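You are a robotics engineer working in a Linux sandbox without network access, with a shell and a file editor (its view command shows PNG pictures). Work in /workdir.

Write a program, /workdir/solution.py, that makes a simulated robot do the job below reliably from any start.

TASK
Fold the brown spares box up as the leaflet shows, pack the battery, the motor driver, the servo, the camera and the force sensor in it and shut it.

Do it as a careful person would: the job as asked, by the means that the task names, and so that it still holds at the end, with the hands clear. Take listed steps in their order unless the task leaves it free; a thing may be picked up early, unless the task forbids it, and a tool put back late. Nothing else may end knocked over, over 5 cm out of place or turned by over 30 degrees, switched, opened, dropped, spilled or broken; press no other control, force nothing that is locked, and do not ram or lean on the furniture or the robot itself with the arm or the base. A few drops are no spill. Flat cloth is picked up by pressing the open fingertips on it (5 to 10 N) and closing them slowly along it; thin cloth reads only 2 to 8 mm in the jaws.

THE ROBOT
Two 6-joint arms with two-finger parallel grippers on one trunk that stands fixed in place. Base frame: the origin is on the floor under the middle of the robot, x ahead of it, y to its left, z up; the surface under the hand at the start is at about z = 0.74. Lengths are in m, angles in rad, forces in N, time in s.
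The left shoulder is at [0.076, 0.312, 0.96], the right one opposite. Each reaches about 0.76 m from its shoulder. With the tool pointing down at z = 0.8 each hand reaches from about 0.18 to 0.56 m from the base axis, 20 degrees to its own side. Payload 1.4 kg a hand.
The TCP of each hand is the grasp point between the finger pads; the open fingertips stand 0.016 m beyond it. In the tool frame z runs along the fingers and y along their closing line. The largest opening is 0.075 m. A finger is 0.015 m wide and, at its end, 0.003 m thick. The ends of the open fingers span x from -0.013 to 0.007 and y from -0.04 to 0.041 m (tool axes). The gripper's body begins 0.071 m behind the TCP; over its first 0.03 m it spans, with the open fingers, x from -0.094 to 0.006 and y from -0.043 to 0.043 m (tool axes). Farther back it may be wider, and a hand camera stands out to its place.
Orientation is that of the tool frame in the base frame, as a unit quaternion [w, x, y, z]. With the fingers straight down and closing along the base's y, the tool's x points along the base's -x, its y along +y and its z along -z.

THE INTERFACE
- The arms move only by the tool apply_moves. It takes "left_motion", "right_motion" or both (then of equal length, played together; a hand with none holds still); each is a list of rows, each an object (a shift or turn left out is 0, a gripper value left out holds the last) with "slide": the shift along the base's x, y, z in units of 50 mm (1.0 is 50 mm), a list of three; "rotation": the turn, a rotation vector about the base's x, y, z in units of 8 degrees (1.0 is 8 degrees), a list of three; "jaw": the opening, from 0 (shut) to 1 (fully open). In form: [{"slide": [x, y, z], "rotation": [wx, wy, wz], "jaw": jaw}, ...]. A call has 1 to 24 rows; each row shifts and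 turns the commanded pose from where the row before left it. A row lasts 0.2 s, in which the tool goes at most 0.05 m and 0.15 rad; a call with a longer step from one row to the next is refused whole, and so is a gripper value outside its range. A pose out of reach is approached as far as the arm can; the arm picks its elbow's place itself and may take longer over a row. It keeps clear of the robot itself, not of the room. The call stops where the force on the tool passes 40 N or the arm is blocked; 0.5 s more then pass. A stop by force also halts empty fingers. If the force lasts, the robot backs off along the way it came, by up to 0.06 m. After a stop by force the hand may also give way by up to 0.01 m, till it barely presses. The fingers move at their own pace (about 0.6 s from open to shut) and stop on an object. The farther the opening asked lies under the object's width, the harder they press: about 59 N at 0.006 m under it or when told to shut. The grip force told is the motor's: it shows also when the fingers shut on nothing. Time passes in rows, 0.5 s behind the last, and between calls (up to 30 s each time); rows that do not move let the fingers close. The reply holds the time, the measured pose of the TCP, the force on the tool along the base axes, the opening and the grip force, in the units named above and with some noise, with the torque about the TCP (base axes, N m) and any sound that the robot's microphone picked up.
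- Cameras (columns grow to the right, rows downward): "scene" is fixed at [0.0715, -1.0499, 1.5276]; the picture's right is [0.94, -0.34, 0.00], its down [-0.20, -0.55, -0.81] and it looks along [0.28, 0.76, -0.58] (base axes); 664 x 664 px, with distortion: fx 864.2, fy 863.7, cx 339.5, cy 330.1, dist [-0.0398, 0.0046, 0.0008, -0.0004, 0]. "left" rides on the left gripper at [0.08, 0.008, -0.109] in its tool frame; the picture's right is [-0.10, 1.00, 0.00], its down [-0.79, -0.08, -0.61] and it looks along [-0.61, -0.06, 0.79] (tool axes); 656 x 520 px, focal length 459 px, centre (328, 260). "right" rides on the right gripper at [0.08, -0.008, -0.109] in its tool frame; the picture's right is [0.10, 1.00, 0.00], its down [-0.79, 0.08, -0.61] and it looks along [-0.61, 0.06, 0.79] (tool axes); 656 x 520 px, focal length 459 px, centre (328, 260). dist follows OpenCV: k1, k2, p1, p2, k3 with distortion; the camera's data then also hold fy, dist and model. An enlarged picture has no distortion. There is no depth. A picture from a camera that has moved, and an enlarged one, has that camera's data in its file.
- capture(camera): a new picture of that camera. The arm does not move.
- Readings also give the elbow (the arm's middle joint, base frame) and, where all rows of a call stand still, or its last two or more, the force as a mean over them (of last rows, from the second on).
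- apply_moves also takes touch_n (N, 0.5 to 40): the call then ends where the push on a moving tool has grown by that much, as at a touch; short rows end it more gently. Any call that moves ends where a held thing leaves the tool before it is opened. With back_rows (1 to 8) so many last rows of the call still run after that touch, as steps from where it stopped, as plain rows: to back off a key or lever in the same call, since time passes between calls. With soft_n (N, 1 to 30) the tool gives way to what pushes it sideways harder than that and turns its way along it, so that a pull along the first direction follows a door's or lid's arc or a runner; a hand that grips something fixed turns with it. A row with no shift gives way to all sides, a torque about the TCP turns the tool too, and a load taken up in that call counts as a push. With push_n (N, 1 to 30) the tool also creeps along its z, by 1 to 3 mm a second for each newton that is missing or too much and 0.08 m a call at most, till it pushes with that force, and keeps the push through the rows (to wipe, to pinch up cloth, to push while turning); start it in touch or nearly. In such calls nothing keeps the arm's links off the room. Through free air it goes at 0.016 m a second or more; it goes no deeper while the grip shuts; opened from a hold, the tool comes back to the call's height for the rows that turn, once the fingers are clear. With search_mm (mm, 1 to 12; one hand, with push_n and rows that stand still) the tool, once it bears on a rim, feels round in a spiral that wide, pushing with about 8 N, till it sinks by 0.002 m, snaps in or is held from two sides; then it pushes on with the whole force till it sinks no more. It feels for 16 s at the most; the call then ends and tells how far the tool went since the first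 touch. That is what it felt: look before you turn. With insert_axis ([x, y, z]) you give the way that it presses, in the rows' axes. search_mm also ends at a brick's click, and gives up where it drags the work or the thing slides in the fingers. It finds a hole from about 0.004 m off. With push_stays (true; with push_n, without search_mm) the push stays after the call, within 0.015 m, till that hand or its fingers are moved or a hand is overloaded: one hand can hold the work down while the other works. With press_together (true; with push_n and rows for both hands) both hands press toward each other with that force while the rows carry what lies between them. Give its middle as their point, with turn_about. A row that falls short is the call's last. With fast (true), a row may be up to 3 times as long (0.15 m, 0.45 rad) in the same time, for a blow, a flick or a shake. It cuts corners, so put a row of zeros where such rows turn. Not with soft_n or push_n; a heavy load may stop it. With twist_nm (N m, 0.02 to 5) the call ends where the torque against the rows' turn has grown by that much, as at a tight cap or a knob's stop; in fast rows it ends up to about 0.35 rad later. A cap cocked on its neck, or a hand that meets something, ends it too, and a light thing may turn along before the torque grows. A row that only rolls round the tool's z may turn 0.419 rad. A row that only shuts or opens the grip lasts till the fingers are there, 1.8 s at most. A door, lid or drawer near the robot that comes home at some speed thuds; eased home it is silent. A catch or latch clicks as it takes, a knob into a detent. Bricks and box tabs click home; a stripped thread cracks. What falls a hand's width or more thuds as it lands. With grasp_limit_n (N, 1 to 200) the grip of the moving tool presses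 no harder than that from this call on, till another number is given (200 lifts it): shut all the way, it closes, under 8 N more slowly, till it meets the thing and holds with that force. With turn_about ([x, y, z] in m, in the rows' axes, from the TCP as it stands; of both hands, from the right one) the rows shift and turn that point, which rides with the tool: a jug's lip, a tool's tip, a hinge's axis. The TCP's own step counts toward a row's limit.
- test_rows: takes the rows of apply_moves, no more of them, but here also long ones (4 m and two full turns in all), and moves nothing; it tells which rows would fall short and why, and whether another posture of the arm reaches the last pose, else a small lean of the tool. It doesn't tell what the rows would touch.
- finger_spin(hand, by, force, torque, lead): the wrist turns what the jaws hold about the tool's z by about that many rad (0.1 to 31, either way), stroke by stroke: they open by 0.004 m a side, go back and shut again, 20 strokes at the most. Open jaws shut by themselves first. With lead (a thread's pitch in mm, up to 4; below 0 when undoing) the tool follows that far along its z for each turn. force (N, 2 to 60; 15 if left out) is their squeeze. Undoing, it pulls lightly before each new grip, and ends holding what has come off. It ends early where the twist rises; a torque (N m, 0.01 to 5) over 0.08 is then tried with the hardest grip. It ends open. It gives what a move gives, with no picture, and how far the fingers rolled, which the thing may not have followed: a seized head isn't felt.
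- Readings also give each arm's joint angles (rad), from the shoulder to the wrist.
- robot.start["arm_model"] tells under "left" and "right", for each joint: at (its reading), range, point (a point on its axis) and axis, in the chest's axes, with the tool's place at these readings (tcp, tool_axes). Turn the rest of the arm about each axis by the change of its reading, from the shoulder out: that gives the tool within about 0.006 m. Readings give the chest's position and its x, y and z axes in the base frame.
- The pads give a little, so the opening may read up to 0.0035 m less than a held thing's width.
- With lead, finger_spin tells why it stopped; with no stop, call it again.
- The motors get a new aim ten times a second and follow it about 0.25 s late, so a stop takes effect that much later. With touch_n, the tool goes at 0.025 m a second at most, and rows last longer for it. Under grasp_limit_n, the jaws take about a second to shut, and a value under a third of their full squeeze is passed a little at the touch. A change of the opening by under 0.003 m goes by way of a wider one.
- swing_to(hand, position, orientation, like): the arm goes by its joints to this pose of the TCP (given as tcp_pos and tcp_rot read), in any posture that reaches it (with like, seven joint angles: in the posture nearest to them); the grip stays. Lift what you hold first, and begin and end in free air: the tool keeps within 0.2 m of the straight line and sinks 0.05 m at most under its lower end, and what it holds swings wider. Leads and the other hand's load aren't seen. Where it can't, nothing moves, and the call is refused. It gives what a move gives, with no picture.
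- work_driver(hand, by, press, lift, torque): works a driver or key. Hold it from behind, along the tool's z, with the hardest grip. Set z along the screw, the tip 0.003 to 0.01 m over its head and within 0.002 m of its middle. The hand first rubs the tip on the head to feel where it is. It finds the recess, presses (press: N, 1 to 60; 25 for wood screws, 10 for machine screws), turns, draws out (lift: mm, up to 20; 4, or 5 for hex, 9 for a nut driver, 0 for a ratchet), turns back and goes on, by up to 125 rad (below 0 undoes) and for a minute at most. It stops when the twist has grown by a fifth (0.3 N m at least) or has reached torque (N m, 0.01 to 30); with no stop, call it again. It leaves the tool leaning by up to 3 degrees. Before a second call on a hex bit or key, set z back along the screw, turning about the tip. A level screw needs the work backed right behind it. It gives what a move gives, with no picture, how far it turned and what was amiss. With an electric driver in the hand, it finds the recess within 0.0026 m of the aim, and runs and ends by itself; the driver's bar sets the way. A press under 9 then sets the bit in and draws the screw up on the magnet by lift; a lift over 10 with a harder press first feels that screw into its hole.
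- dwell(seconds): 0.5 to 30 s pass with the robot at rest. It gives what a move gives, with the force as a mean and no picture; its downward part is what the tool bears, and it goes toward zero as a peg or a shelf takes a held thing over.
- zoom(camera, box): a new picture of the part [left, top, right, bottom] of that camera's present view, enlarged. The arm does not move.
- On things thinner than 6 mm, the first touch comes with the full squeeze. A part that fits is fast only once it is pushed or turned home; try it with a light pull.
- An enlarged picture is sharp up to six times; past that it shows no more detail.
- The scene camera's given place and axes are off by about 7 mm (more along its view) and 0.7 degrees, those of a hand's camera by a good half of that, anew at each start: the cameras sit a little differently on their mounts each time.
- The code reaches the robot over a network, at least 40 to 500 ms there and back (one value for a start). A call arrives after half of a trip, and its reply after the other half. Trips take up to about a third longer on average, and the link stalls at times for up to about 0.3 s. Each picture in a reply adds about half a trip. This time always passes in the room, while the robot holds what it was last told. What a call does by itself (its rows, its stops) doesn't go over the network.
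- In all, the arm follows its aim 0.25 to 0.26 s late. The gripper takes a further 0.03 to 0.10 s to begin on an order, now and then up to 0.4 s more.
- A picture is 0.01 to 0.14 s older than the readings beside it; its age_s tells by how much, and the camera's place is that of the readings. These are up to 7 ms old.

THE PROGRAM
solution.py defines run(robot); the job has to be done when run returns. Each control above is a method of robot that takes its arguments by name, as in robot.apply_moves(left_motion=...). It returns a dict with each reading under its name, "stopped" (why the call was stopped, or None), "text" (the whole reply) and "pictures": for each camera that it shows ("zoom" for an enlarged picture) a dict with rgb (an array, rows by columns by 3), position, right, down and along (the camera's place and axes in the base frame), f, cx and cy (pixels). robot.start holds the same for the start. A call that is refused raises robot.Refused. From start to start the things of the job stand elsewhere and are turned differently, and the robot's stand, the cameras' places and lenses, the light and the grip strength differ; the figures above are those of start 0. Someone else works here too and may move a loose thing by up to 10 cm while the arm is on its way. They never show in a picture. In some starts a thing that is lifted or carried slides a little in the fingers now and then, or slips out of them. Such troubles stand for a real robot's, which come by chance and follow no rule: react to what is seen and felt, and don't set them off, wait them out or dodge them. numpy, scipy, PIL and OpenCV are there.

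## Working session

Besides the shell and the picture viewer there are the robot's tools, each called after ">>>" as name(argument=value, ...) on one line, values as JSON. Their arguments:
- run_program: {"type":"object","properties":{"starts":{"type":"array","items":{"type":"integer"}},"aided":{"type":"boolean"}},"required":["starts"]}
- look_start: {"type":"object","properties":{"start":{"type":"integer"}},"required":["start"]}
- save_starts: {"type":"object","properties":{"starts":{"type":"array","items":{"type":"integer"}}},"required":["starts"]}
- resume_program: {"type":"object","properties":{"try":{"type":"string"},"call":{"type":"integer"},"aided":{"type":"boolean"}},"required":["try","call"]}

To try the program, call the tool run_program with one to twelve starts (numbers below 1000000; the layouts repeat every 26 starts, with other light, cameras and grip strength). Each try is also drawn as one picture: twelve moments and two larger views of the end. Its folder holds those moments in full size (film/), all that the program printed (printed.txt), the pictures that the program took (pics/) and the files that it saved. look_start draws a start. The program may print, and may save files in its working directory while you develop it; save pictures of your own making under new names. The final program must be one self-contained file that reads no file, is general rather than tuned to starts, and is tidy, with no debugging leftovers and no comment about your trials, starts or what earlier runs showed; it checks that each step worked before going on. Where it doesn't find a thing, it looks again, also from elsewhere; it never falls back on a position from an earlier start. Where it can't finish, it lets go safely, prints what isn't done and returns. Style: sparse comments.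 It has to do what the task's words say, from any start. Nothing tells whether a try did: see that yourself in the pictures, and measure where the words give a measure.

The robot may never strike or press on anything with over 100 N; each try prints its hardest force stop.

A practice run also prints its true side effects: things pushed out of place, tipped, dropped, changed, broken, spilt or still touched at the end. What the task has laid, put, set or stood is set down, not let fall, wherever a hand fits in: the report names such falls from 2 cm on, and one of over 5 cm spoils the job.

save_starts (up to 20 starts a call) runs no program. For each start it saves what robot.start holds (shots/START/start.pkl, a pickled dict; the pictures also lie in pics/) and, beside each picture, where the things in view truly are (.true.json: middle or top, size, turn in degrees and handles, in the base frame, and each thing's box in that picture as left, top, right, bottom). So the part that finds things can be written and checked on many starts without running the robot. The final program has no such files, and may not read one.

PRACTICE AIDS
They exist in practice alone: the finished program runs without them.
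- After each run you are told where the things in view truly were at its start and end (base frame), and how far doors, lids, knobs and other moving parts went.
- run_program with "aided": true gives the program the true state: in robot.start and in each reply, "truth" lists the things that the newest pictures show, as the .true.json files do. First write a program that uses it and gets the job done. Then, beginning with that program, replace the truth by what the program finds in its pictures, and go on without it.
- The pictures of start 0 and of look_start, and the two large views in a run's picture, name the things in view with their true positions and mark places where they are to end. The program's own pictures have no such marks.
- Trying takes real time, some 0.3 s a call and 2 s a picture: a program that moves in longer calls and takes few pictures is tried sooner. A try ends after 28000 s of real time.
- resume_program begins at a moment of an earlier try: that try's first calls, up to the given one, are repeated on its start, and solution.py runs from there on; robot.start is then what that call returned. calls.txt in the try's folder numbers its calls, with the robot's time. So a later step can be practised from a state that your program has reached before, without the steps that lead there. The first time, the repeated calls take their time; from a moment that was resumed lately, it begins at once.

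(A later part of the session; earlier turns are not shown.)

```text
start 56: the program ran to its end; ended at 1134 s after 402 calls; force stops 0; side effects: none; picture: runs/084_start56/film.png
truly, at the start (base frame, m): brown spares box middle [0.374, -0.024, 0.741], turned 1.0 degrees; battery middle [0.25, 0.385, 0.749], turned -69.0 degrees; brown spares box inside top [0.374, -0.022, 0.743], turned 1.0 degrees; motor driver middle [0.376, 0.497, 0.749], turned 169.0 degrees; servo middle [0.215, -0.185, 0.75], turned 145.0 degrees; camera middle [0.387, -0.269, 0.75], turned -10.0 degrees; force sensor middle [0.597, 0.242, 0.749], turned -163.0 degrees; brown spares box lid flap middle [0.366, 0.294, 0.741], turned to 0.0 degrees (shut 90.0, open 0.0); brown spares box front wall middle [0.377, -0.134, 0.741], turned to -0.0 degrees (shut 90.0, open 0.0); brown spares box left front ear middle [0.261, -0.139, 0.741], turned to -0.0 degrees (shut 90.0, open 0.0); brown spares box wall top middle [0.377, -0.162, 0.741], turned to -0.0 degrees (shut 90.0, open 0.0); brown spares box left side middle [0.258, -0.026, 0.741], turned to 0.0 degrees (shut 90.0, open 0.0); brown spares box lid middle [0.368, 0.193, 0.741], turned to 0.0 degrees (shut 90.0, open 0.0); brown spares box inner wall middle [0.378, -0.189, 0.741], turned to 0.0 degrees (shut 90.0, open 0.0); brown spares box right lid wing middle [0.474, 0.199, 0.741], turned to 0.0 degrees (shut 90.0, open 0.0); brown spares box left lid wing middle [0.263, 0.193, 0.741], turned to 0.0 degrees (shut 90.0, open 0.0)
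truly, at the end (base frame, m): brown spares box middle [0.386, -0.015, 0.741], turned 1.0 degrees; battery middle [0.416, 0.021, 0.752], turned 1.0 degrees; brown spares box inside top [0.386, -0.014, 0.743], turned 1.0 degrees; motor driver middle [0.385, -0.044, 0.752], turned -178.0 degrees; servo middle [0.341, 0.02, 0.753], turned -178.0 degrees; camera middle [0.434, -0.04, 0.753], turned 1.0 degrees; force sensor middle [0.337, -0.04, 0.752], turned -133.0 degrees; brown spares box wall top middle [0.388, -0.099, 0.79], turned to 79.5 degrees (shut 90.0, open 0.0); brown spares box left front ear middle [0.325, -0.1, 0.766], turned to 89.6 degrees (shut 90.0, open 0.0); brown spares box front wall middle [0.388, -0.102, 0.766], turned to 89.5 degrees (shut 90.0, open 0.0); brown spares box lid flap middle [0.387, -0.091, 0.773], turned to 87.9 degrees (shut 90.0, open 0.0); brown spares box inner wall middle [0.387, -0.095, 0.767], turned to 99.5 degrees (shut 90.0, open 0.0); brown spares box left back ear middle [0.319, 0.067, 0.766], turned to 89.6 degrees (shut 90.0, open 0.0); brown spares box back wall middle [0.384, 0.072, 0.766], turned to 87.4 degrees (shut 90.0, open 0.0); brown spares box right back ear middle [0.449, 0.069, 0.766], turned to 89.6 degrees (shut 90.0, open 0.0); brown spares box lid middle [0.386, -0.008, 0.791], turned to 91.6 degrees (shut 90.0, open 0.0)
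truly, parts that move: brown spares box lid flap turns from 90 (shut) to 0 (open) degrees: 0 at the start, 0 to 121.6 on the way, 87.9 at the end; brown spares box front wall turns from 90 (shut) to 0 (open) degrees: -0 at the start, -0.2 to 90.8 on the way, 89.5 at the end; brown spares box left front ear turns from 90 (shut) to 0 (open) degrees: -0 at the start, -8 to 147 on the way, 89.6 at the end; brown spares box wall top turns from 90 (shut) to 0 (open) degrees: -0 at the start, -1.5 to 81.8 on the way, 79.5 at the end; brown spares box left side turns from 90 (shut) to 0 (open) degrees: 0 at the start, 0 to 138.4 on the way, 89.1 at the end; brown spares box lid turns from 90 (shut) to 0 (open) degrees: 0 at the start, -0.5 to 91.6 on the way, 91.6 at the end; brown spares box inner wall turns from 90 (shut) to 0 (open) degrees: 0 at the start, -0.1 to 121.2 on the way, 99.5 at the end; brown spares box right lid wing turns from 90 (shut) to 0 (open) degrees: 0 at the start, 0 to 172 on the way, 100.2 at the end

start 58: the program ran to its end; ended at 1209 s after 503 calls; force stops 3, the hardest at 41 N; side effects: none; picture: runs/084_start58/film.png
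truly, at the start (base frame, m): brown spares box middle [0.493, -0.056, 0.741], turned 5.0 degrees; battery middle [0.562, 0.362, 0.749], turned 32.0 degrees; brown spares box inside top [0.493, -0.054, 0.743], turned 5.0 degrees; motor driver middle [0.703, 0.38, 0.749], turned 8.0 degrees; servo middle [0.323, -0.168, 0.75], turned 46.0 degrees; camera middle [0.313, -0.285, 0.75], turned -97.0 degrees; force sensor middle [0.356, 0.337, 0.749], turned 55.0 degrees; brown spares box left side middle [0.378, -0.065, 0.741], turned to 0.0 degrees (shut 90.0, open 0.0); brown spares box left back ear middle [0.369, 0.045, 0.741], turned to 0.0 degrees (shut 90.0, open 0.0); brown spares box left front ear middle [0.387, -0.177, 0.741], turned to -0.0 degrees (shut 90.0, open 0.0); brown spares box left lid wing middle [0.369, 0.154, 0.741], turned to 0.0 degrees (shut 90.0, open 0.0); brown spares box back wall middle [0.484, 0.055, 0.741], turned to -0.0 degrees (shut 90.0, open 0.0); brown spares box front wall middle [0.502, -0.166, 0.741], turned to -0.0 degrees (shut 90.0, open 0.0); brown spares box wall top middle [0.505, -0.193, 0.741], turned to -0.0 degrees (shut 90.0, open 0.0); brown spares box inner wall middle [0.507, -0.22, 0.741], turned to 0.0 degrees (shut 90.0, open 0.0); brown spares box lid flap middle [0.466, 0.261, 0.741], turned to 0.0 degrees (shut 90.0, open 0.0)
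truly, at the end (base frame, m): brown spares box middle [0.402, -0.016, 0.741], turned 2.0 degrees; battery middle [0.436, 0.02, 0.752], turned 2.0 degrees; brown spares box inside top [0.402, -0.015, 0.743], turned 2.0 degrees; motor driver middle [0.408, -0.043, 0.752], turned 2.0 degrees; servo middle [0.358, 0.018, 0.753], turned 2.0 degrees; camera middle [0.455, -0.04, 0.753], turned -88.0 degrees; force sensor middle [0.354, -0.046, 0.752], turned 44.0 degrees; brown spares box left front ear middle [0.342, -0.102, 0.766], turned to 89.6 degrees (shut 90.0, open 0.0); brown spares box wall top middle [0.404, -0.1, 0.79], turned to 77.3 degrees (shut 90.0, open 0.0); brown spares box front wall middle [0.404, -0.103, 0.766], turned to 89.6 degrees (shut 90.0, open 0.0); brown spares box inner wall middle [0.404, -0.096, 0.767], turned to 101.6 degrees (shut 90.0, open 0.0); brown spares box lid flap middle [0.404, -0.092, 0.77], turned to 87.2 degrees (shut 90.0, open 0.0); brown spares box left back ear middle [0.334, 0.065, 0.766], turned to 89.7 degrees (shut 90.0, open 0.0); brown spares box back wall middle [0.399, 0.071, 0.766], turned to 87.4 degrees (shut 90.0, open 0.0); brown spares box right back ear middle [0.464, 0.069, 0.766], turned to 89.6 degrees (shut 90.0, open 0.0); brown spares box left side middle [0.31, -0.019, 0.766], turned to 89.2 degrees (shut 90.0, open 0.0)
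truly, parts that move: brown spares box left side turns from 90 (shut) to 0 (open) degrees: 0 at the start, 0 to 136 on the way, 89.2 at the end; brown spares box left back ear turns from 90 (shut) to 0 (open) degrees: 0 at the start, -3 to 172 on the way, 89.7 at the end; brown spares box left front ear turns from 90 (shut) to 0 (open) degrees: -0 at the start, -3 to 149 on the way, 89.6 at the end; brown spares box left lid wing turns from 90 (shut) to 0 (open) degrees: 0 at the start, 0 to 169.6 on the way, 97.9 at the end; brown spares box back wall turns from 90 (shut) to 0 (open) degrees: -0 at the start, -0.5 to 90.6 on the way, 87.4 at the end; brown spares box front wall turns from 90 (shut) to 0 (open) degrees: -0 at the start, -0.2 to 92.4 on the way, 89.6 at the end; brown spares box wall top turns from 90 (shut) to 0 (open) degrees: -0 at the start, -0.7 to 80.4 on the way, 77.3 at the end; brown spares box inner wall turns from 90 (shut) to 0 (open) degrees: 0 at the start, -0.2 to 124.6 on the way, 101.6 at the end

start 60: the program ran to its end; ended at 1114 s after 465 calls; force stops 1, the hardest at 40 N; side effects: none; picture: runs/084_start60/film.png
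truly, at the start (base frame, m): brown spares box middle [0.458, 0.011, 0.741], turned 12.0 degrees; battery middle [0.361, 0.413, 0.749], turned 129.0 degrees; brown spares box inside top [0.458, 0.013, 0.743], turned 12.0 degrees; motor driver middle [0.624, 0.203, 0.749], turned 121.0 degrees; servo middle [0.35, -0.261, 0.75], turned 132.0 degrees; camera middle [0.512, -0.279, 0.75], turned -151.0 degrees; force sensor middle [0.483, 0.374, 0.749], turned -61.0 degrees; brown spares box left side middle [0.345, -0.013, 0.741], turned to 0.0 degrees (shut 90.0, open 0.0); brown spares box left front ear middle [0.368, -0.123, 0.741], turned to -0.0 degrees (shut 90.0, open 0.0); brown spares box left back ear middle [0.322, 0.095, 0.741], turned to 0.0 degrees (shut 90.0, open 0.0); brown spares box front wall middle [0.481, -0.097, 0.741], turned to -0.0 degrees (shut 90.0, open 0.0); brown spares box lid flap middle [0.393, 0.321, 0.741], turned to 0.0 degrees (shut 90.0, open 0.0); brown spares box wall top middle [0.487, -0.124, 0.741], turned to -0.0 degrees (shut 90.0, open 0.0); brown spares box inner wall middle [0.492, -0.15, 0.741], turned to 0.0 degrees (shut 90.0, open 0.0); brown spares box back wall middle [0.435, 0.119, 0.741], turned to -0.0 degrees (shut 90.0, open 0.0); brown spares box left lid wing middle [0.31, 0.204, 0.741], turned to 0.0 degrees (shut 90.0, open 0.0)
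truly, at the end (base frame, m): brown spares box middle [0.39, -0.004, 0.741], turned -1.0 degrees; battery middle [0.426, 0.033, 0.752], turned 179.0 degrees; brown spares box inside top [0.39, -0.002, 0.743], turned -1.0 degrees; motor driver middle [0.387, -0.036, 0.752], turned 91.0 degrees; servo middle [0.346, 0.034, 0.753], turned 179.0 degrees; camera middle [0.438, -0.031, 0.753], turned -91.0 degrees; force sensor middle [0.34, -0.026, 0.752], turned 151.0 degrees; brown spares box wall top middle [0.388, -0.087, 0.79], turned to 81.2 degrees (shut 90.0, open 0.0); brown spares box left back ear middle [0.327, 0.081, 0.766], turned to 89.4 degrees (shut 90.0, open 0.0); brown spares box left front ear middle [0.326, -0.086, 0.766], turned to 89.6 degrees (shut 90.0, open 0.0); brown spares box front wall middle [0.388, -0.09, 0.766], turned to 89.5 degrees (shut 90.0, open 0.0); brown spares box back wall middle [0.392, 0.084, 0.766], turned to 87.3 degrees (shut 90.0, open 0.0); brown spares box lid flap middle [0.389, -0.079, 0.774], turned to 88.2 degrees (shut 90.0, open 0.0); brown spares box inner wall middle [0.388, -0.083, 0.767], turned to 97.8 degrees (shut 90.0, open 0.0); brown spares box right back ear middle [0.457, 0.079, 0.766], turned to 89.4 degrees (shut 90.0, open 0.0); brown spares box left lid wing middle [0.306, 0.002, 0.773], turned to 99.6 degrees (shut 90.0, open 0.0)
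truly, parts that move: brown spares box left side turns from 90 (shut) to 0 (open) degrees: 0 at the start, 0 to 137.4 on the way, 89 at the end; brown spares box left front ear turns from 90 (shut) to 0 (open) degrees: -0 at the start, -5.8 to 147.3 on the way, 89.6 at the end; brown spares box left back ear turns from 90 (shut) to 0 (open) degrees: 0 at the start, -5.8 to 172 on the way, 89.4 at the end; brown spares box front wall turns from 90 (shut) to 0 (open) degrees: -0 at the start, -0.5 to 91.1 on the way, 89.5 at the end; brown spares box lid flap turns from 90 (shut) to 0 (open) degrees: 0 at the start, 0 to 121.1 on the way, 88.2 at the end; brown spares box wall top turns from 90 (shut) to 0 (open) degrees: -0 at the start, -1.5 to 88 on the way, 81.2 at the end; brown spares box inner wall turns from 90 (shut) to 0 (open) degrees: 0 at the start, -0.1 to 120.8 on the way, 97.8 at the end; brown spares box back wall turns from 90 (shut) to 0 (open) degrees: -0 at the start, -0.3 to 90.6 on the way, 87.3 at the end

start 61: the program ran to its end; ended at 1605 s after 531 calls; force stops 0; side effects: none; picture: runs/084_start61/film.png
truly, at the start (base frame, m): brown spares box middle [0.382, 0.044, 0.741], turned 6.0 degrees; brown spares box inside top [0.381, 0.045, 0.743], turned 6.0 degrees; servo middle [0.228, -0.105, 0.75], turned -87.0 degrees; camera middle [0.234, -0.226, 0.75], turned 179.0 degrees; force sensor middle [0.52, 0.401, 0.749], turned -164.0 degrees; brown spares box lid flap middle [0.346, 0.359, 0.741], turned to 0.0 degrees (shut 90.0, open 0.0); brown spares box left side middle [0.267, 0.031, 0.741], turned to 0.0 degrees (shut 90.0, open 0.0); brown spares box left front ear middle [0.279, -0.081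, 0.741], turned to -0.0 degrees (shut 90.0, open 0.0); brown spares box lid middle [0.357, 0.259, 0.741], turned to 0.0 degrees (shut 90.0, open 0.0); brown spares box front wall middle [0.394, -0.066, 0.741], turned to -0.0 degrees (shut 90.0, open 0.0); brown spares box right lid wing middle [0.462, 0.274, 0.741], turned to 0.0 degrees (shut 90.0, open 0.0); brown spares box wall top middle [0.397, -0.094, 0.741], turned to -0.0 degrees (shut 90.0, open 0.0); brown spares box left back ear middle [0.254, 0.14, 0.741], turned to 0.0 degrees (shut 90.0, open 0.0); brown spares box left lid wing middle [0.252, 0.25, 0.741], turned to 0.0 degrees (shut 90.0, open 0.0); brown spares box inner wall middle [0.4, -0.12, 0.741], turned to 0.0 degrees (shut 90.0, open 0.0); brown spares box back wall middle [0.369, 0.154, 0.741], turned to -0.0 degrees (shut 90.0, open 0.0)
truly, at the end (base frame, m): brown spares box middle [0.377, -0.02, 0.741], turned 0.0 degrees; battery middle [0.411, 0.016, 0.752], turned 1.0 degrees; brown spares box inside top [0.377, -0.018, 0.743], turned 0.0 degrees; motor driver middle [0.38, -0.04, 0.752], turned 90.0 degrees; servo middle [0.334, 0.015, 0.753], turned -180.0 degrees; camera middle [0.234, -0.226, 0.75], turned 179.0 degrees; force sensor middle [0.537, 0.416, 0.749], turned -44.0 degrees; brown spares box left front ear middle [0.315, -0.104, 0.766], turned to 89.6 degrees (shut 90.0, open 0.0); brown spares box lid flap middle [0.376, 0.241, 0.887], turned to 36.7 degrees (shut 90.0, open 0.0); brown spares box wall top middle [0.377, -0.103, 0.79], turned to 85.0 degrees (shut 90.0, open 0.0); brown spares box front wall middle [0.377, -0.107, 0.766], turned to 89.4 degrees (shut 90.0, open 0.0); brown spares box inner wall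 middle [0.377, -0.1, 0.766], turned to 94.1 degrees (shut 90.0, open 0.0); brown spares box left side middle [0.285, -0.02, 0.766], turned to 88.9 degrees (shut 90.0, open 0.0); brown spares box left lid wing middle [0.293, 0.162, 0.836], turned to 100.5 degrees (shut 90.0, open 0.0); brown spares box right front ear middle [0.44, -0.103, 0.766], turned to 89.6 degrees (shut 90.0, open 0.0); brown spares box lid middle [0.376, 0.171, 0.819], turned to -0.2 degrees (shut 90.0, open 0.0)
truly, parts that move: brown spares box lid flap turns from 90 (shut) to 0 (open) degrees: 0 at the start, 0 to 121.4 on the way, 36.7 at the end; brown spares box left side turns from 90 (shut) to 0 (open) degrees: 0 at the start, 0 to 140.7 on the way, 88.9 at the end; brown spares box left front ear turns from 90 (shut) to 0 (open) degrees: -0 at the start, -12.8 to 144 on the way, 89.6 at the end; brown spares box lid turns from 90 (shut) to 0 (open) degrees: 0 at the start, -0.4 to 11.3 on the way, -0.2 at the end; brown spares box front wall turns from 90 (shut) to 0 (open) degrees: -0 at the start, -0.4 to 91.1 on the way, 89.4 at the end; brown spares box right lid wing turns from 90 (shut) to 0 (open) degrees: 0 at the start, 0 to 172 on the way, 100 at the end; brown spares box wall top turns from 90 (shut) to 0 (open) degrees: -0 at the start, -0.8 to 86.8 on the way, 85 at the end; brown spares box left back ear turns from 90 (shut) to 0 (open) degrees: 0 at the start, -12.8 to 172 on the way, 90 at the end

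start 64: the program ran to its end; ended at 1157 s after 483 calls; force stops 1, the hardest at 40 N; side effects: none; picture: runs/084_start64/film.png
truly, at the start (base frame, m): brown spares box middle [0.377, 0.036, 0.741], turned 21.0 degrees; battery middle [0.303, 0.406, 0.749], turned -165.0 degrees; brown spares box inside top [0.376, 0.037, 0.743], turned 21.0 degrees; motor driver middle [0.572, 0.326, 0.749], turned 171.0 degrees; servo middle [0.243, -0.243, 0.75], turned -152.0 degrees; camera middle [0.323, -0.249, 0.75], turned -32.0 degrees; force sensor middle [0.274, 0.535, 0.749], turned 72.0 degrees; brown spares box left side middle [0.269, -0.006, 0.741], turned to 0.0 degrees (shut 90.0, open 0.0); brown spares box left front ear middle [0.309, -0.111, 0.741], turned to -0.0 degrees (shut 90.0, open 0.0); brown spares box left back ear middle [0.23, 0.097, 0.741], turned to 0.0 degrees (shut 90.0, open 0.0); brown spares box front wall middle [0.417, -0.068, 0.741], turned to -0.0 degrees (shut 90.0, open 0.0); brown spares box wall top middle [0.426, -0.093, 0.741], turned to -0.0 degrees (shut 90.0, open 0.0); brown spares box back wall middle [0.337, 0.139, 0.741], turned to -0.0 degrees (shut 90.0, open 0.0); brown spares box inner wall middle [0.436, -0.118, 0.741], turned to 0.0 degrees (shut 90.0, open 0.0); brown spares box right side middle [0.485, 0.077, 0.741], turned to 0.0 degrees (shut 90.0, open 0.0); brown spares box left lid wing middle [0.2, 0.203, 0.741], turned to 0.0 degrees (shut 90.0, open 0.0)
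truly, at the end (base frame, m): brown spares box middle [0.39, -0.014, 0.741], turned 3.0 degrees; battery middle [0.42, 0.025, 0.752], turned -177.0 degrees; brown spares box inside top [0.39, -0.012, 0.743], turned 3.0 degrees; motor driver middle [0.392, -0.043, 0.752], turned 93.0 degrees; servo middle [0.344, 0.02, 0.753], turned -177.0 degrees; camera middle [0.44, -0.037, 0.753], turned 3.0 degrees; force sensor middle [0.342, -0.038, 0.752], turned 76.0 degrees; brown spares box wall top middle [0.394, -0.097, 0.79], turned to 74.5 degrees (shut 90.0, open 0.0); brown spares box left front ear middle [0.332, -0.1, 0.766], turned to 89.6 degrees (shut 90.0, open 0.0); brown spares box left back ear middle [0.321, 0.066, 0.766], turned to 89.7 degrees (shut 90.0, open 0.0); brown spares box back wall middle [0.386, 0.074, 0.766], turned to 87.4 degrees (shut 90.0, open 0.0); brown spares box front wall middle [0.394, -0.1, 0.766], turned to 89.6 degrees (shut 90.0, open 0.0); brown spares box inner wall middle [0.394, -0.093, 0.768], turned to 104.3 degrees (shut 90.0, open 0.0); brown spares box lid flap middle [0.394, -0.089, 0.771], turned to 87.5 degrees (shut 90.0, open 0.0); brown spares box right back ear middle [0.451, 0.073, 0.766], turned to 89.6 degrees (shut 90.0, open 0.0); brown spares box left lid wing middle [0.306, -0.014, 0.772], turned to 99.6 degrees (shut 90.0, open 0.0)
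truly, parts that move: brown spares box left side turns from 90 (shut) to 0 (open) degrees: 0 at the start, 0 to 140.3 on the way, 89.1 at the end; brown spares box left front ear turns from 90 (shut) to 0 (open) degrees: -0 at the start, -12 to 146.2 on the way, 89.6 at the end; brown spares box left back ear turns from 90 (shut) to 0 (open) degrees: 0 at the start, -12 to 172 on the way, 89.7 at the end; brown spares box front wall turns from 90 (shut) to 0 (open) degrees: -0 at the start, -2.1 to 91.6 on the way, 89.6 at the end; brown spares box wall top turns from 90 (shut) to 0 (open) degrees: -0 at the start, -0.9 to 79.7 on the way, 74.5 at the end; brown spares box back wall turns from 90 (shut) to 0 (open) degrees: -0 at the start, -0.6 to 90.6 on the way, 87.4 at the end; brown spares box inner wall turns from 90 (shut) to 0 (open) degrees: 0 at the start, -0.1 to 121.5 on the way, 104.3 at the end; brown spares box right side turns from 90 (shut) to 0 (open) degrees: 0 at the start, 0 to 144.2 on the way, 88.5 at the end

start 65: the program ran to its end; ended at 977 s after 435 calls; force stops 1, the hardest at 42 N; side effects: none; picture: runs/084_start65/film.png
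truly, at the start (base frame, m): brown spares box middle [0.413, -0.14, 0.741], turned 3.0 degrees; battery middle [0.288, 0.355, 0.749], turned -170.0 degrees; brown spares box inside top [0.413, -0.139, 0.743], turned 3.0 degrees; motor driver middle [0.644, 0.354, 0.749], turned 126.0 degrees; servo middle [0.541, -0.391, 0.75], turned -67.0 degrees; camera middle [0.256, -0.259, 0.75], turned -63.0 degrees; force sensor middle [0.534, 0.299, 0.749], turned -142.0 degrees; brown spares box left side middle [0.297, -0.147, 0.741], turned to 0.0 degrees (shut 90.0, open 0.0); brown spares box left lid wing middle [0.295, 0.073, 0.741], turned to 0.0 degrees (shut 90.0, open 0.0); brown spares box left back ear middle [0.291, -0.037, 0.741], turned to 0.0 degrees (shut 90.0, open 0.0); brown spares box lid middle [0.401, 0.076, 0.741], turned to 0.0 degrees (shut 90.0, open 0.0); brown spares box lid flap middle [0.395, 0.176, 0.741], turned to -0.0 degrees (shut 90.0, open 0.0); brown spares box back wall middle [0.407, -0.03, 0.741], turned to -0.0 degrees (shut 90.0, open 0.0); brown spares box left front ear middle [0.304, -0.259, 0.741], turned to -0.0 degrees (shut 90.0, open 0.0); brown spares box front wall middle [0.419, -0.251, 0.741], turned to -0.0 degrees (shut 90.0, open 0.0); brown spares box wall top middle [0.421, -0.278, 0.741], turned to -0.0 degrees (shut 90.0, open 0.0)
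truly, at the end (base frame, m): brown spares box middle [0.375, -0.015, 0.741], turned 0.0 degrees; battery middle [0.411, 0.021, 0.752], turned 180.0 degrees; brown spares box inside top [0.375, -0.014, 0.743], turned 0.0 degrees; motor driver middle [0.383, -0.039, 0.752], turned 89.0 degrees; servo middle [0.346, 0.016, 0.753], turned 2.0 degrees; camera middle [0.422, -0.042, 0.753], turned 180.0 degrees; force sensor middle [0.327, -0.04, 0.752], turned -23.0 degrees; brown spares box wall top middle [0.374, -0.099, 0.79], turned to 76.1 degrees (shut 90.0, open 0.0); brown spares box left front ear middle [0.311, -0.098, 0.766], turned to 89.6 degrees (shut 90.0, open 0.0); brown spares box front wall middle [0.374, -0.102, 0.766], turned to 89.6 degrees (shut 90.0, open 0.0); brown spares box inner wall middle [0.374, -0.095, 0.768], turned to 102.8 degrees (shut 90.0, open 0.0); brown spares box lid flap middle [0.374, -0.091, 0.773], turned to 88.0 degrees (shut 90.0, open 0.0); brown spares box left back ear middle [0.31, 0.069, 0.766], turned to 89.5 degrees (shut 90.0, open 0.0); brown spares box back wall middle [0.375, 0.072, 0.766], turned to 87.3 degrees (shut 90.0, open 0.0); brown spares box left lid wing middle [0.291, -0.011, 0.773], turned to 99.3 degrees (shut 90.0, open 0.0); brown spares box left side middle [0.283, -0.015, 0.766], turned to 89.1 degrees (shut 90.0, open 0.0)
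truly, parts that move: brown spares box left side turns from 90 (shut) to 0 (open) degrees: 0 at the start, -0.2 to 139.9 on the way, 89.1 at the end; brown spares box left lid wing turns from 90 (shut) to 0 (open) degrees: 0 at the start, 0 to 172 on the way, 99.3 at the end; brown spares box left back ear turns from 90 (shut) to 0 (open) degrees: 0 at the start, -11.2 to 172 on the way, 89.5 at the end; brown spares box lid turns from 90 (shut) to 0 (open) degrees: 0 at the start, -0.3 to 91.5 on the way, 91.5 at the end; brown spares box lid flap turns from 90 (shut) to 0 (open) degrees: -0 at the start, -0 to 125.5 on the way, 88 at the end; brown spares box back wall turns from 90 (shut) to 0 (open) degrees: -0 at the start, -0.2 to 90.6 on the way, 87.3 at the end; brown spares box left front ear turns from 90 (shut) to 0 (open) degrees: -0 at the start, -11.2 to 147.9 on the way, 89.6 at the end; brown spares box front wall turns from 90 (shut) to 0 (open) degrees: -0 at the start, -0.4 to 93 on the way, 89.6 at the end

start 66: the program ran to its end; ended at 1006 s after 415 calls; force stops 0; side effects: none; picture: runs/084_start66/film.png
truly, at the start (base frame, m): brown spares box middle [0.439, 0.014, 0.741], turned -2.0 degrees; battery middle [0.421, 0.41, 0.749], turned -134.0 degrees; brown spares box inside top [0.439, 0.015, 0.743], turned -2.0 degrees; motor driver middle [0.683, 0.3, 0.749], turned 123.0 degrees; servo middle [0.43, -0.288, 0.75], turned 95.0 degrees; camera middle [0.329, -0.22, 0.75], turned 164.0 degrees; force sensor middle [0.512, 0.43, 0.749], turned 26.0 degrees; brown spares box left front ear middle [0.32, -0.094, 0.741], turned to -0.0 degrees (shut 90.0, open 0.0); brown spares box left side middle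 [0.324, 0.018, 0.741], turned to 0.0 degrees (shut 90.0, open 0.0); brown spares box front wall middle [0.435, -0.097, 0.741], turned to -0.0 degrees (shut 90.0, open 0.0); brown spares box wall top middle [0.434, -0.124, 0.741], turned to -0.0 degrees (shut 90.0, open 0.0); brown spares box inner wall middle [0.433, -0.151, 0.741], turned to 0.0 degrees (shut 90.0, open 0.0); brown spares box left back ear middle [0.328, 0.128, 0.741], turned to 0.0 degrees (shut 90.0, open 0.0); brown spares box left lid wing middle [0.342, 0.237, 0.741], turned to 0.0 degrees (shut 90.0, open 0.0); brown spares box back wall middle [0.443, 0.124, 0.741], turned to -0.0 degrees (shut 90.0, open 0.0); brown spares box lid middle [0.447, 0.23, 0.741], turned to 0.0 degrees (shut 90.0, open 0.0)
truly, at the end (base frame, m): brown spares box middle [0.38, -0.022, 0.741], turned -6.0 degrees; battery middle [0.419, 0.01, 0.752], turned 174.0 degrees; brown spares box inside top [0.38, -0.02, 0.743], turned -6.0 degrees; motor driver middle [0.382, -0.047, 0.752], turned 85.0 degrees; servo middle [0.342, 0.019, 0.753], turned -6.0 degrees; camera middle [0.426, -0.053, 0.753], turned 85.0 degrees; force sensor middle [0.331, -0.044, 0.752], turned 22.0 degrees; brown spares box wall top middle [0.372, -0.105, 0.79], turned to 77.4 degrees (shut 90.0, open 0.0); brown spares box left front ear middle [0.309, -0.099, 0.766], turned to 89.6 degrees (shut 90.0, open 0.0); brown spares box front wall middle [0.371, -0.108, 0.766], turned to 89.6 degrees (shut 90.0, open 0.0); brown spares box inner wall middle [0.372, -0.101, 0.767], turned to 101.5 degrees (shut 90.0, open 0.0); brown spares box lid flap middle [0.373, -0.097, 0.772], turned to 87.6 degrees (shut 90.0, open 0.0); brown spares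 box left back ear middle [0.324, 0.067, 0.766], turned to 89.5 degrees (shut 90.0, open 0.0); brown spares box back wall middle [0.389, 0.065, 0.766], turned to 87.4 degrees (shut 90.0, open 0.0); brown spares box right back ear middle [0.453, 0.054, 0.766], turned to 89.5 degrees (shut 90.0, open 0.0); brown spares box lid middle [0.381, -0.015, 0.79], turned to 92.0 degrees (shut 90.0, open 0.0)
truly, parts that move: brown spares box left front ear turns from 90 (shut) to 0 (open) degrees: -0 at the start, -1.7 to 147.3 on the way, 89.6 at the end; brown spares box left side turns from 90 (shut) to 0 (open) degrees: 0 at the start, 0 to 135.2 on the way, 89.1 at the end; brown spares box front wall turns from 90 (shut) to 0 (open) degrees: -0 at the start, -0.6 to 91.5 on the way, 89.6 at the end; brown spares box wall top turns from 90 (shut) to 0 (open) degrees: -0 at the start, -1.3 to 80.3 on the way, 77.4 at the end; brown spares box inner wall turns from 90 (shut) to 0 (open) degrees: 0 at the start, -0.1 to 122.6 on the way, 101.5 at the end; brown spares box left back ear turns from 90 (shut) to 0 (open) degrees: 0 at the start, -1.7 to 172 on the way, 89.5 at the end; brown spares box left lid wing turns from 90 (shut) to 0 (open) degrees: 0 at the start, 0 to 172 on the way, 99.6 at the end; brown spares box back wall turns from 90 (shut) to 0 (open) degrees: -0 at the start, -0.4 to 90.5 on the way, 87.4 at the end

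start 71: the program ran to its end; ended at 1372 s after 584 calls; force stops 0; side effects: none; picture: runs/084_start71/film.png
truly, at the start (base frame, m): brown spares box middle [0.439, -0.128, 0.741], turned -19.0 degrees; battery middle [0.635, 0.249, 0.749], turned 17.0 degrees; brown spares box inside top [0.439, -0.127, 0.743], turned -19.0 degrees; motor driver middle [0.297, 0.029, 0.749], turned -88.0 degrees; servo middle [0.285, -0.361, 0.75], turned -25.0 degrees; camera middle [0.365, -0.432, 0.75], turned 134.0 degrees; force sensor middle [0.284, 0.207, 0.749], turned 24.0 degrees; brown spares box left front ear middle [0.293, -0.197, 0.741], turned to -0.0 degrees (shut 90.0, open 0.0); brown spares box front wall middle [0.403, -0.233, 0.741], turned to -0.0 degrees (shut 90.0, open 0.0); brown spares box left back ear middle [0.365, 0.014, 0.741], turned to 0.0 degrees (shut 90.0, open 0.0); brown spares box wall top middle [0.394, -0.259, 0.741], turned to -0.0 degrees (shut 90.0, open 0.0); brown spares box inner wall middle [0.385, -0.284, 0.741], turned to 0.0 degrees (shut 90.0, open 0.0); brown spares box left lid wing middle [0.41, 0.114, 0.741], turned to 0.0 degrees (shut 90.0, open 0.0); brown spares box left side middle [0.329, -0.091, 0.741], turned to 0.0 degrees (shut 90.0, open 0.0); brown spares box back wall middle [0.475, -0.024, 0.741], turned to -0.0 degrees (shut 90.0, open 0.0); brown spares box lid middle [0.509, 0.076, 0.741], turned to 0.0 degrees (shut 90.0, open 0.0)
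truly, at the end (base frame, m): brown spares box middle [0.366, 0.02, 0.741], turned 5.0 degrees; battery middle [0.403, 0.052, 0.752], turned 4.0 degrees; motor driver middle [0.373, -0.005, 0.752], turned -85.0 degrees; servo middle [0.315, 0.042, 0.753], turned 20.0 degrees; force sensor middle [0.322, -0.008, 0.752], turned 133.0 degrees; brown spares box lid middle [0.36, 0.103, 0.858], turned to 53.2 degrees (shut 90.0, open 0.0); brown spares box left lid wing middle [0.274, 0.078, 0.855], turned to 90.1 degrees (shut 90.0, open 0.0); brown spares box inner wall middle [0.377, -0.108, 0.779], turned to 61.9 degrees (shut 90.0, open 0.0); brown spares box back wall middle [0.358, 0.12, 0.762], turned to 57.7 degrees (shut 90.0, open 0.0); brown spares box lid flap middle [0.363, 0.056, 0.927], turned to 90.6 degrees (shut 90.0, open 0.0); brown spares box wall top middle [0.378, -0.115, 0.755], turned to 38.1 degrees (shut 90.0, open 0.0); brown spares box left back ear middle [0.291, 0.097, 0.77], turned to 91.1 degrees (shut 90.0, open 0.0); brown spares box right lid wing middle [0.448, 0.092, 0.855], turned to 89.6 degrees (shut 90.0, open 0.0); brown spares box right back ear middle [0.428, 0.109, 0.77], turned to 91.0 degrees (shut 90.0, open 0.0); brown spares box left front ear middle [0.307, -0.073, 0.77], turned to 80.6 degrees (shut 90.0, open 0.0); brown spares box front wall middle [0.376, -0.089, 0.747], turned to 12.9 degrees (shut 90.0, open 0.0)
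truly, parts that move: brown spares box left front ear turns from 90 (shut) to 0 (open) degrees: -0 at the start, -12.1 to 148.7 on the way, 80.6 at the end; brown spares box front wall turns from 90 (shut) to 0 (open) degrees: -0 at the start, -1 to 91.5 on the way, 12.9 at the end; brown spares box left back ear turns from 90 (shut) to 0 (open) degrees: 0 at the start, -12.1 to 172.1 on the way, 91.1 at the end; brown spares box wall top turns from 90 (shut) to 0 (open) degrees: -0 at the start, -1.4 to 81 on the way, 38.1 at the end; brown spares box inner wall turns from 90 (shut) to 0 (open) degrees: 0 at the start, -0.1 to 121.4 on the way, 61.9 at the end; brown spares box left lid wing turns from 90 (shut) to 0 (open) degrees: 0 at the start, 0 to 172 on the way, 90.1 at the end; brown spares box left side turns from 90 (shut) to 0 (open) degrees: 0 at the start, 0 to 140.3 on the way, 80 at the end; brown spares box back wall turns from 90 (shut) to 0 (open) degrees: -0 at the start, -0.4 to 98.3 on the way, 57.7 at the end

start 72: the program ran to its end; ended at 1286 s after 565 calls; force stops 7, the hardest at 40 N; side effects: none; picture: runs/084_start72/film.png
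truly, at the start (base frame, m): brown spares box middle [0.456, -0.011, 0.741], turned 8.0 degrees; battery middle [0.269, 0.323, 0.749], turned -176.0 degrees; brown spares box inside top [0.456, -0.009, 0.743], turned 8.0 degrees; motor driver middle [0.443, 0.396, 0.749], turned 84.0 degrees; servo middle [0.461, -0.289, 0.75], turned -29.0 degrees; camera middle [0.28, 0.029, 0.75], turned 176.0 degrees; force sensor middle [0.319, 0.475, 0.749], turned -61.0 degrees; brown spares box left lid wing middle [0.321, 0.192, 0.741], turned to 0.0 degrees (shut 90.0, open 0.0); brown spares box lid flap middle [0.413, 0.303, 0.741], turned to 0.0 degrees (shut 90.0, open 0.0); brown spares box lid middle [0.426, 0.203, 0.741], turned to 0.0 degrees (shut 90.0, open 0.0); brown spares box left back ear middle [0.327, 0.082, 0.741], turned to 0.0 degrees (shut 90.0, open 0.0); brown spares box back wall middle [0.441, 0.099, 0.741], turned to -0.0 degrees (shut 90.0, open 0.0); brown spares box right lid wing middle [0.531, 0.221, 0.741], turned to 0.0 degrees (shut 90.0, open 0.0); brown spares box left front ear middle [0.357, -0.138, 0.741], turned to -0.0 degrees (shut 90.0, open 0.0); socket middle [0.54, -0.62, 0.974], turned -92.0 degrees; brown spares box inner wall middle [0.479, -0.175, 0.741], turned to 0.0 degrees (shut 90.0, open 0.0)
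truly, at the end (base frame, m): brown spares box middle [0.389, -0.023, 0.741], turned -2.0 degrees; battery middle [0.425, 0.012, 0.752], turned -2.0 degrees; brown spares box inside top [0.39, -0.021, 0.743], turned -2.0 degrees; motor driver middle [0.391, -0.047, 0.752], turned -92.0 degrees; servo middle [0.483, -0.316, 0.75], turned -23.0 degrees; camera middle [0.397, 0.449, 0.75], turned 3.0 degrees; force sensor middle [0.319, 0.475, 0.749], turned -61.0 degrees; brown spares box lid flap middle [0.398, 0.241, 0.884], turned to 36.2 degrees (shut 90.0, open 0.0); brown spares box left lid wing middle [0.312, 0.163, 0.834], turned to 100.2 degrees (shut 90.0, open 0.0); brown spares box lid middle [0.396, 0.169, 0.818], turned to -0.4 degrees (shut 90.0, open 0.0); brown spares box right lid wing middle [0.479, 0.158, 0.834], turned to 100.5 degrees (shut 90.0, open 0.0); brown spares box wall top middle [0.387, -0.106, 0.79], turned to 78.3 degrees (shut 90.0, open 0.0); brown spares box front wall middle [0.387, -0.11, 0.766], turned to 89.5 degrees (shut 90.0, open 0.0); brown spares box inner wall middle [0.387, -0.103, 0.767], turned to 100.7 degrees (shut 90.0, open 0.0); socket middle [0.54, -0.62, 0.974], turned -92.0 degrees; brown spares box back wall middle [0.393, 0.083, 0.756], turned to 36.1 degrees (shut 90.0, open 0.0)
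truly, parts that move: brown spares box left lid wing turns from 90 (shut) to 0 (open) degrees: 0 at the start, 0 to 172 on the way, 100.2 at the end; brown spares box lid flap turns from 90 (shut) to 0 (open) degrees: 0 at the start, 0 to 121.3 on the way, 36.2 at the end; brown spares box lid turns from 90 (shut) to 0 (open) degrees: 0 at the start, -0.4 to 10.9 on the way, -0.4 at the end; brown spares box left back ear turns from 90 (shut) to 0 (open) degrees: 0 at the start, -11.8 to 172 on the way, 90 at the end; brown spares box back wall turns from 90 (shut) to 0 (open) degrees: -0 at the start, -0.4 to 90.4 on the way, 36.1 at the end; brown spares box right lid wing turns from 90 (shut) to 0 (open) degrees: 0 at the start, 0 to 172 on the way, 100.5 at the end; brown spares box left front ear turns from 90 (shut) to 0 (open) degrees: -0 at the start, -11.8 to 146.8 on the way, 89.6 at the end; brown spares box inner wall turns from 90 (shut) to 0 (open) degrees: 0 at the start, 0 to 121.5 on the way, 100.7 at the end
```

```bash
cd /workdir; grep -a -n "STOPPED\|REACH\|^Stopped\|^The box\|Error\|TOW" runs/084_*/log.txt | sed 's/runs.084_start//; s/.log.txt//; s/(the readings.*//; s/; the commanded.*//; s/the force on the tool passed its limit//' | cut -c1-130
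```

```text
41:589:STOPPED the jaws missed the force sensor
41:621:TOWTEST 0
41:689:The box is folded, packed and shut.
49:495:STOPPED stopped in row 4 (left hand): the held thing left the tool
49:519:STOPPED the box has moved
49:592:TOWTEST 0
49:655:The box is folded, packed and shut.
50:99:STOPPED an arm fell short
50:378:STOPPED stopped in row 3 (left hand):  at 40 N 
50:547:STOPPED the box has moved
50:615:STOPPED the box has moved
50:681:The box is folded, packed and shut.
56:425:STOPPED the box has moved
56:544:The box is folded, packed and shut.
58:295:STOPPED the jaws catch the inner wall's edge
58:309:STOPPED stopped in row 9 (left hand):  at 41 N 
58:632:STOPPED stopped in row 15 (left hand): the held thing left the tool
58:705:The box is folded, packed and shut.
60:578:TOWTEST 1
60:650:The box is folded, packed and shut.
61:73:STOPPED an arm fell short
61:505:STOPPED the camera does not lie still
61:532:STOPPED the camera does not lie still
61:559:STOPPED the camera does not lie still
61:582:STOPPED the camera does not lie still
61:609:STOPPED the camera does not lie still
61:634:STOPPED the camera does not lie still
61:680:    if s.readings['t']>globals().get('TMAX',1e9): raise SystemError('time cap')
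61:682:SystemError: time cap
64:257:STOPPED the jaws catch the inner wall's edge
64:512:STOPPED the box has moved
64:560:STOPPED stopped in row 1 (right hand):  at 40 N 
64:645:The box is folded, packed and shut.
65:39:STOPPED the box has moved
65:222:STOPPED stopped in row 7 (right hand):  at 42 N 
65:574:The box is folded, packed and shut.
66:563:The box is folded, packed and shut.
71:525:TOWTEST 1
71:567:STOPPED the box has moved
71:687:STOPPED the box has moved
71:708:STOPPED the box has moved
71:752:STOPPED the box has moved
71:854:Stopped, as the lid would not shut. Not done: shut the box.
72:243:STOPPED the jaws catch the inner wall's edge
72:559:STOPPED the box has moved
72:587:STOPPED stopped in row 12 (right hand):  at 40 N 
72:604:STOPPED the jaws missed the servo
72:626:STOPPED stopped in row 4 (right hand):  at 40 N 
72:647:STOPPED stopped in row 4 (right hand):  at 40 N 
72:669:STOPPED stopped in row 4 (right hand):  at 40 N 
72:690:STOPPED stopped in row 3 (right hand):  at 40 N 
72:710:STOPPED stopped in row 4 (right hand):  at 40 N 
72:714:Stopped, as the servo would not go in. Not done: pack the parts, shut the box.
```

```bash
cd /workdir && W=170 ./sl 084_start61 480 510; echo ======; W=190 ./sl 084_start72 578 628
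```

```text
#348 t901 r 116,-205,-0 d 1,-1,-2 F -0,-1,4 w38.3 | box 377,-20,0
#349 t903 r 116,-205,36 d -1,-1,-4 F 2,1,-2 w38.3 |
#350 t906 r -40,35,77 d -0,-0,-0 F 1,0,0 w38.3 |
  #351 fit 177/189 box 381,-19,1.5
#352 t910 r -40,35,5 d 0,-0,0 F -1,-1,1 w38.3 |
#353 t912 r -40,35,77 d 0,-1,-3 F 2,2,-2 w48.4 |
#354 t914 r -40,35,77 d 0,-1,-2 F -1,1,-2 w75.1 |
  #355 fit 154/186 box 382,-19,1.6
packed [('battery', array([36.75, 37.  ])), ('servo', array([-34.75,  40.21]))]
#356 t919 r -145,-214,49 d 0,-1,0 F 2,1,-2 w75.1 |
#358 t927 r -91,-329,260 d 0,1,-1 F -1,1,-1 w75.1 |
#359 t933 l -146,-184,47 d -0,1,-0 F -0,-1,1 w75.2 |
#362 t947 r -143,-209,59 d 1,-1,1 F 0,0,0 w75.1 |
#364 t954 r -91,-329,260 d -0,1,-1 F -2,1,-1 w75.1 |
#365 t960 l -147,-184,48 d -0,1,-0 F -2,4,1 w75.2 |
#368 t974 r -143,-210,58 d 0,-0,1 F 0,1,1 w75.1 |
#370 t982 r -91,-329,260 d -0,1,-1 F 1,0,1 w75.1 |
#371 t988 l -146,-185,48 d 0,2,1 F -2,5,-1 w75.2 |
#374 t1002 r -143,-210,59 d 1,-0,-0 F 0,0,0 w75.1 |
STOPPED the camera does not lie still
#378 t1008 r -143,-210,120 d 0,-0,-1 F -0,-0,-0 w75.1 |
#379 t1011 r -24,-115,131 d -1,-0,-1 F 1,0,1 w75.1 |
  #380 fit 204/240 box 382,-17,1.5
======
#416 t1017 l 2,-24,5 d 1,1,1 F -1,3,0 w35.2 | box 389,-23,-2
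#417 t1019 l 2,-24,77 d 1,-0,-1 F -1,2,-1 w45.3 |
#418 t1020 l 2,-24,77 d 1,-1,-1 F 3,-3,0 w75.1 |
  #419 fit 93/136 box 379,-25,-2.3
packed [('motor driver', array([  3.9 , -24.15]))]
   !! 420 ['row 12 (right hand):  passed its limit at 40 N
#420 t1025 r 72,-265,151 d 0,0,0 F -4,0,0 w74.9 |
STOPPED row 12 (right hand):  passed its limit at 40 N
#421 t1028 l 4,-24,120 d -0,0,-2 F 4,-4,0 w75.1 r 72,-265,151 d 0,0,-0 F -1,-1,1 w74.9 |
#422 t1028 l 4,-24,120 d -0,-1,-1 F -1,1,-1 w75.1 |
#423 t1029 r 72,-265,151 d 0,0,-0 F -2,-0,0 w74.9 |
#424 t1032 l 16,116,131 d -0,-1,-1 F 3,-3,0 w75.1 |
  #425 fit 277/354 box 384,-21,-2.1
#427 t1043 r -64,127,91 d 1,-1,1 F -3,-6,-1 w74.9 |
  #428 fit 283/339 box 381,-22,-2.6 bw=36~1(36)
#429 t1048 r 66,-263,49 d -2,2,-3 F 4,1,-1 w74.9 |
pick servo right [ 448.75 -294.99] -30.00000000000003 {'turned': 0, 'span': np.float64(38.0), 'pitch': -12, 'sway': 0, 'opening': np.float64(62.0)}
#431 t1051 r 81,-270,4 d -35,9,-1 F -13,7,6 w61.9 |
#432 t1054 r 81,-270,4 d -7,2,-2 F -2,-0,2 w8.2 |
STOPPED the jaws missed the servo
#435 t1060 r 81,-270,120 d -10,27,-5 F -0,10,-8 w74.1 |
#436 t1064 r -86,-79,131 d 1,1,-1 F 0,-0,-2 w75.1 |
  #437 fit 215/242 box 377,-20,-2.4
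#439 t1073 l -64,127,90 d 1,-2,2 F -0,0,3 w75.1 |
  #440 fit 319/379 box 381,-22,-2.1 bw=35~1(36)
#441 t1077 r -21,-274,112 d 0,1,0 F -0,-0,2 w75.1 |
#443 t1081 r 87,-284,53 d -38,4,0 F -17,11,12 w75.0 |
#445 t1084 r 7,-266,111 d 0,1,-0 F -4,-1,0 w75.1 |
#447 t1087 r 86,-283,53 d -35,2,1 F -15,11,13 w75.0 |
#449 t1090 r 6,-266,112 d -1,1,-1 F 0,1,-1 w75.1 |
#451 t1094 r 87,-283,54 d -36,2,2 F -16,11,11 w75.0 |
#453 t1097 r 7,-265,112 d 0,0,-1 F -1,0,-2 w75.1 |
#455 t1100 r 87,-284,53 d -37,1,1 F -16,11,12 w75.0 |
pick servo right [ 470.65 -321.43] -23.999999999999996 {'turned': 0, 'span': np.float64(38.0), 'pitch': -22, 'sway': -8, 'opening': np.float64(62.0)}
   !! 457 ['row 4 (right hand):  passed its limit at 40 N
#457 t1102 r 43,-285,40 d 0,0,0 F 2,1,-1 w62.0 |
STOPPED row 4 (right hand):  passed its limit at 40 N
#458 t1106 l -68,127,120 d -1,0,-1 F 0,-1,-1 w75.1 r 43,-285,120 d 2,0,-4 F -0,1,-3 w75.0 |
#459 t1107 l -68,127,120 d 0,-0,-1 F -1,0,-0 w75.1 |
```

```bash
cd /workdir && grep -a -n "click" runs/084_*/log.txt | sed 's/runs.084_start//; s/.log.txt//' | cut -c1-170; grep -a -n "fw=\|wt=" runs/084_start71/log.txt | tail -32 | cut -c1-170
```

```text
41:296:   !! 221 ['heard: click, click']
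49:241:   !! 183 ['heard: click, click']
50:282:   !! 228 ['heard: click, click']
56:187:   !! 150 ['heard: click, click']
58:355:   !! 260 ['heard: click, click']
60:264:   !! 199 ['heard: click, click']
61:222:   !! 180 ['heard: click, click']
64:291:   !! 230 ['heard: click, click']
65:255:   !! 201 ['heard: click, click']
66:220:   !! 178 ['heard: click, click']
71:246:   !! 186 ['heard: click, click']
72:280:   !! 222 ['heard: click, click']
244:#184 t448 r -66,-85,7 d -3,-2,-1 F -0,-0,7 w9.9 | box 368,28,-5 lbe=90 wt=58 iw=121 ls=88 rs=88
245:#185 t450 r -66,-84,9 d -2,-7,10 F -8,-1,16 w9.9 | box 370,25,-3 wt=61 iw=118
247:#186 t451 r -66,-84,9 d -5,-8,8 F -3,1,27 w10.0 | box 370,25,-3 wt=81 iw=100 ls=89 rs=89
248:#187 t453 r -66,-84,11 d -2,-4,-2 F 1,-0,-4 w9.4 | box 370,25,-3 wt=79 iw=101
249:#188 t457 r -66,-71,96 d 1,-1,-1 F -0,-0,-1 w74.3 | box 370,25,-3 wt=78
533:#375 t895 r -14,-83,85 d 1,1,-1 F 0,0,-2 w40.2 | box 407,69,-17 wt=75
546:#386 t915 r -14,-83,85 d -1,2,-2 F -1,0,-1 w39.8 | box 383,0,-1 lfe=82 fw=52 wt=43 iw=69 ls=83 rfe=83 rs=84
626:#433 t1030 l -14,83,73 d -1,-3,3 F -3,2,3 w61.5 | box 383,-7,0 lbe=125 wt=41 iw=66 bw=98 lid=22 rbe=123
628:#435 t1032 l -14,60,56 d -0,-3,5 F -1,6,5 w61.6 | box 383,-17,0 lfe=85 fw=64 lbe=122 wt=38 iw=62 lid=47 rbe=121
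630:#437 t1036 l -14,61,56 d 0,-2,1 F 4,-1,-0 w61.7 | box 383,-17,0 lbe=110 wt=36 iw=64 lw=100 bw=94 lid=58 rbe=110
633:#440 t1041 r -14,-114,110 d 0,1,3 F -1,1,1 w0.0 | box 383,-17,0 fw=52
637:#444 t1047 l -32,82,56 d -1,-2,1 F 4,0,2 w61.5 r -14,-69,59 d 1,2,3 F 1,-1,1 w0.0 | box 383,-17,0 wt=40 flap=67
638:#445 t1048 l -32,82,56 d -1,-2,3 F 0,5,4 w61.4 r -14,-52,65 d 0,1,1 F 1,-3,1 w0.0 | box 383,-17,0 lfe=84 fw=56 lbe=114 wt=41 bw=95 lid=53 flap=82 rbe=114
641:#448 t1056 l -32,82,56 d -0,-0,-0 F -2,2,0 w61.7 r -14,-51,118 d 1,-2,0 F 3,1,0 w44.9 | box 383,-17,0 fw=52 lbe=110 lid=59 flap=44 rbe=110
644:#451 t1060 l -32,82,56 d 1,-1,-1 F -3,2,1 w61.9 r -14,-54,81 d -0,3,2 F 2,-2,4 w28.5 | box 383,-14,0 lfe=81 fw=50 lbe=111 iw=66 lid=73 flap=74 rbe=111
645:#452 t1062 l -32,82,56 d 1,1,-2 F -2,3,2 w62.0 r -14,-59,63 d -1,2,4 F -1,-8,8 w31.8 | box 383,-14,0 lfe=83 fw=32 lbe=89 wt=49 iw=76 bw=87 lid=86 flap=43 rbe=89
646:#453 t1063 l -32,82,56 d -0,2,-3 F -2,-0,0 w61.7 r -14,-67,65 d -0,0,-2 F -3,-1,1 w44.8 | box 383,-14,0 lfe=84 fw=38 lbe=91 wt=44 iw=70 bw=90 lid=83 flap=34 rbe=91
647:#454 t1064 r -14,-77,61 d 1,4,-1 F -1,-2,2 w59.8 | box 383,-14,0 fw=40 lbe=93 iw=71 bw=91 flap=30 rbe=93
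648:#455 t1066 r -14,-78,47 d 1,4,3 F -2,-1,6 w59.8 | box 383,-14,0 lfe=85 lbe=91 wt=46 iw=77 lid=87 flap=19 rbe=91
650:#457 t1069 r -14,-106,141 d 1,-1,-1 F -2,1,-2 w74.9 | box 384,-14,0 lbe=87 wt=44 iw=70 bw=65 lid=55 flap=24 rbe=88
669:#466 t1093 l -58,438,200 d 0,-0,0 F 3,0,1 w75.3 | box 319,-59,1 fw=43 lid=53
729:#500 t1179 r -14,-83,34 d -2,-11,1 F 2,-3,5 w40.2 | box 316,-58,2 lfe=76 fw=20 wt=50 iw=76 ls=87
730:#501 t1181 r -14,-83,34 d -3,-8,1 F 1,-1,7 w7.1 | box 313,-37,2 lfe=81 fw=-0 wt=41 iw=84 ls=81
731:#502 t1185 r -14,-83,85 d 2,0,-2 F 1,-0,-2 w39.9 | box 359,16,2 fw=15 wt=34 iw=69 lid=50
773:#527 t1244 r -14,-91,1 d -2,5,5 F 1,-2,15 w0.0 | box 361,27,0 fw=-0 wt=69 iw=115
781:#535 t1257 r -14,-126,131 d 1,-1,1 F -1,-0,-1 w0.0 | box 360,15,0 wt=67 ls=82 rw=97 rbe=116
785:#537 t1260 r -14,-115,46 d -4,-4,2 F -5,-4,2 w0.0 | box 360,14,0 lfe=83 fw=12 flap=77
786:#538 t1262 l -34,34,56 d -3,-7,13 F 0,5,18 w61.2 r -14,-101,46 d -4,-10,1 F -2,-5,2 w0.0 | box 360,14,0 lfe=92 fw=17 wt=52 iw=93 rfe=92 flap=89
787:#539 t1263 l -34,34,56 d -3,-8,14 F 1,6,17 w61.3 r -14,-96,55 d -4,-10,-2 F 0,-5,-3 w0.0 | box 360,14,0 lfe=81 fw=18 wt=44 iw=70 lid=69 rfe=83 flap=94
799:#551 t1283 r -14,-77,61 d 1,-23,1 F 0,-15,12 w58.6 | box 362,14,2 fw=14 lbe=93 wt=38 iw=62 bw=85 lid=57 flap=153
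800:#552 t1284 r -14,-78,47 d 3,-25,1 F 2,-14,10 w59.0 | box 364,16,4 fw=8 lbe=97 bw=87 lid=60 flap=162
801:#553 t1286 l -14,111,111 d -0,-0,0 F -1,-0,-2 w61.8 | box 367,20,4 fw=13 ls=79 bw=57 lid=52 rw=90
```

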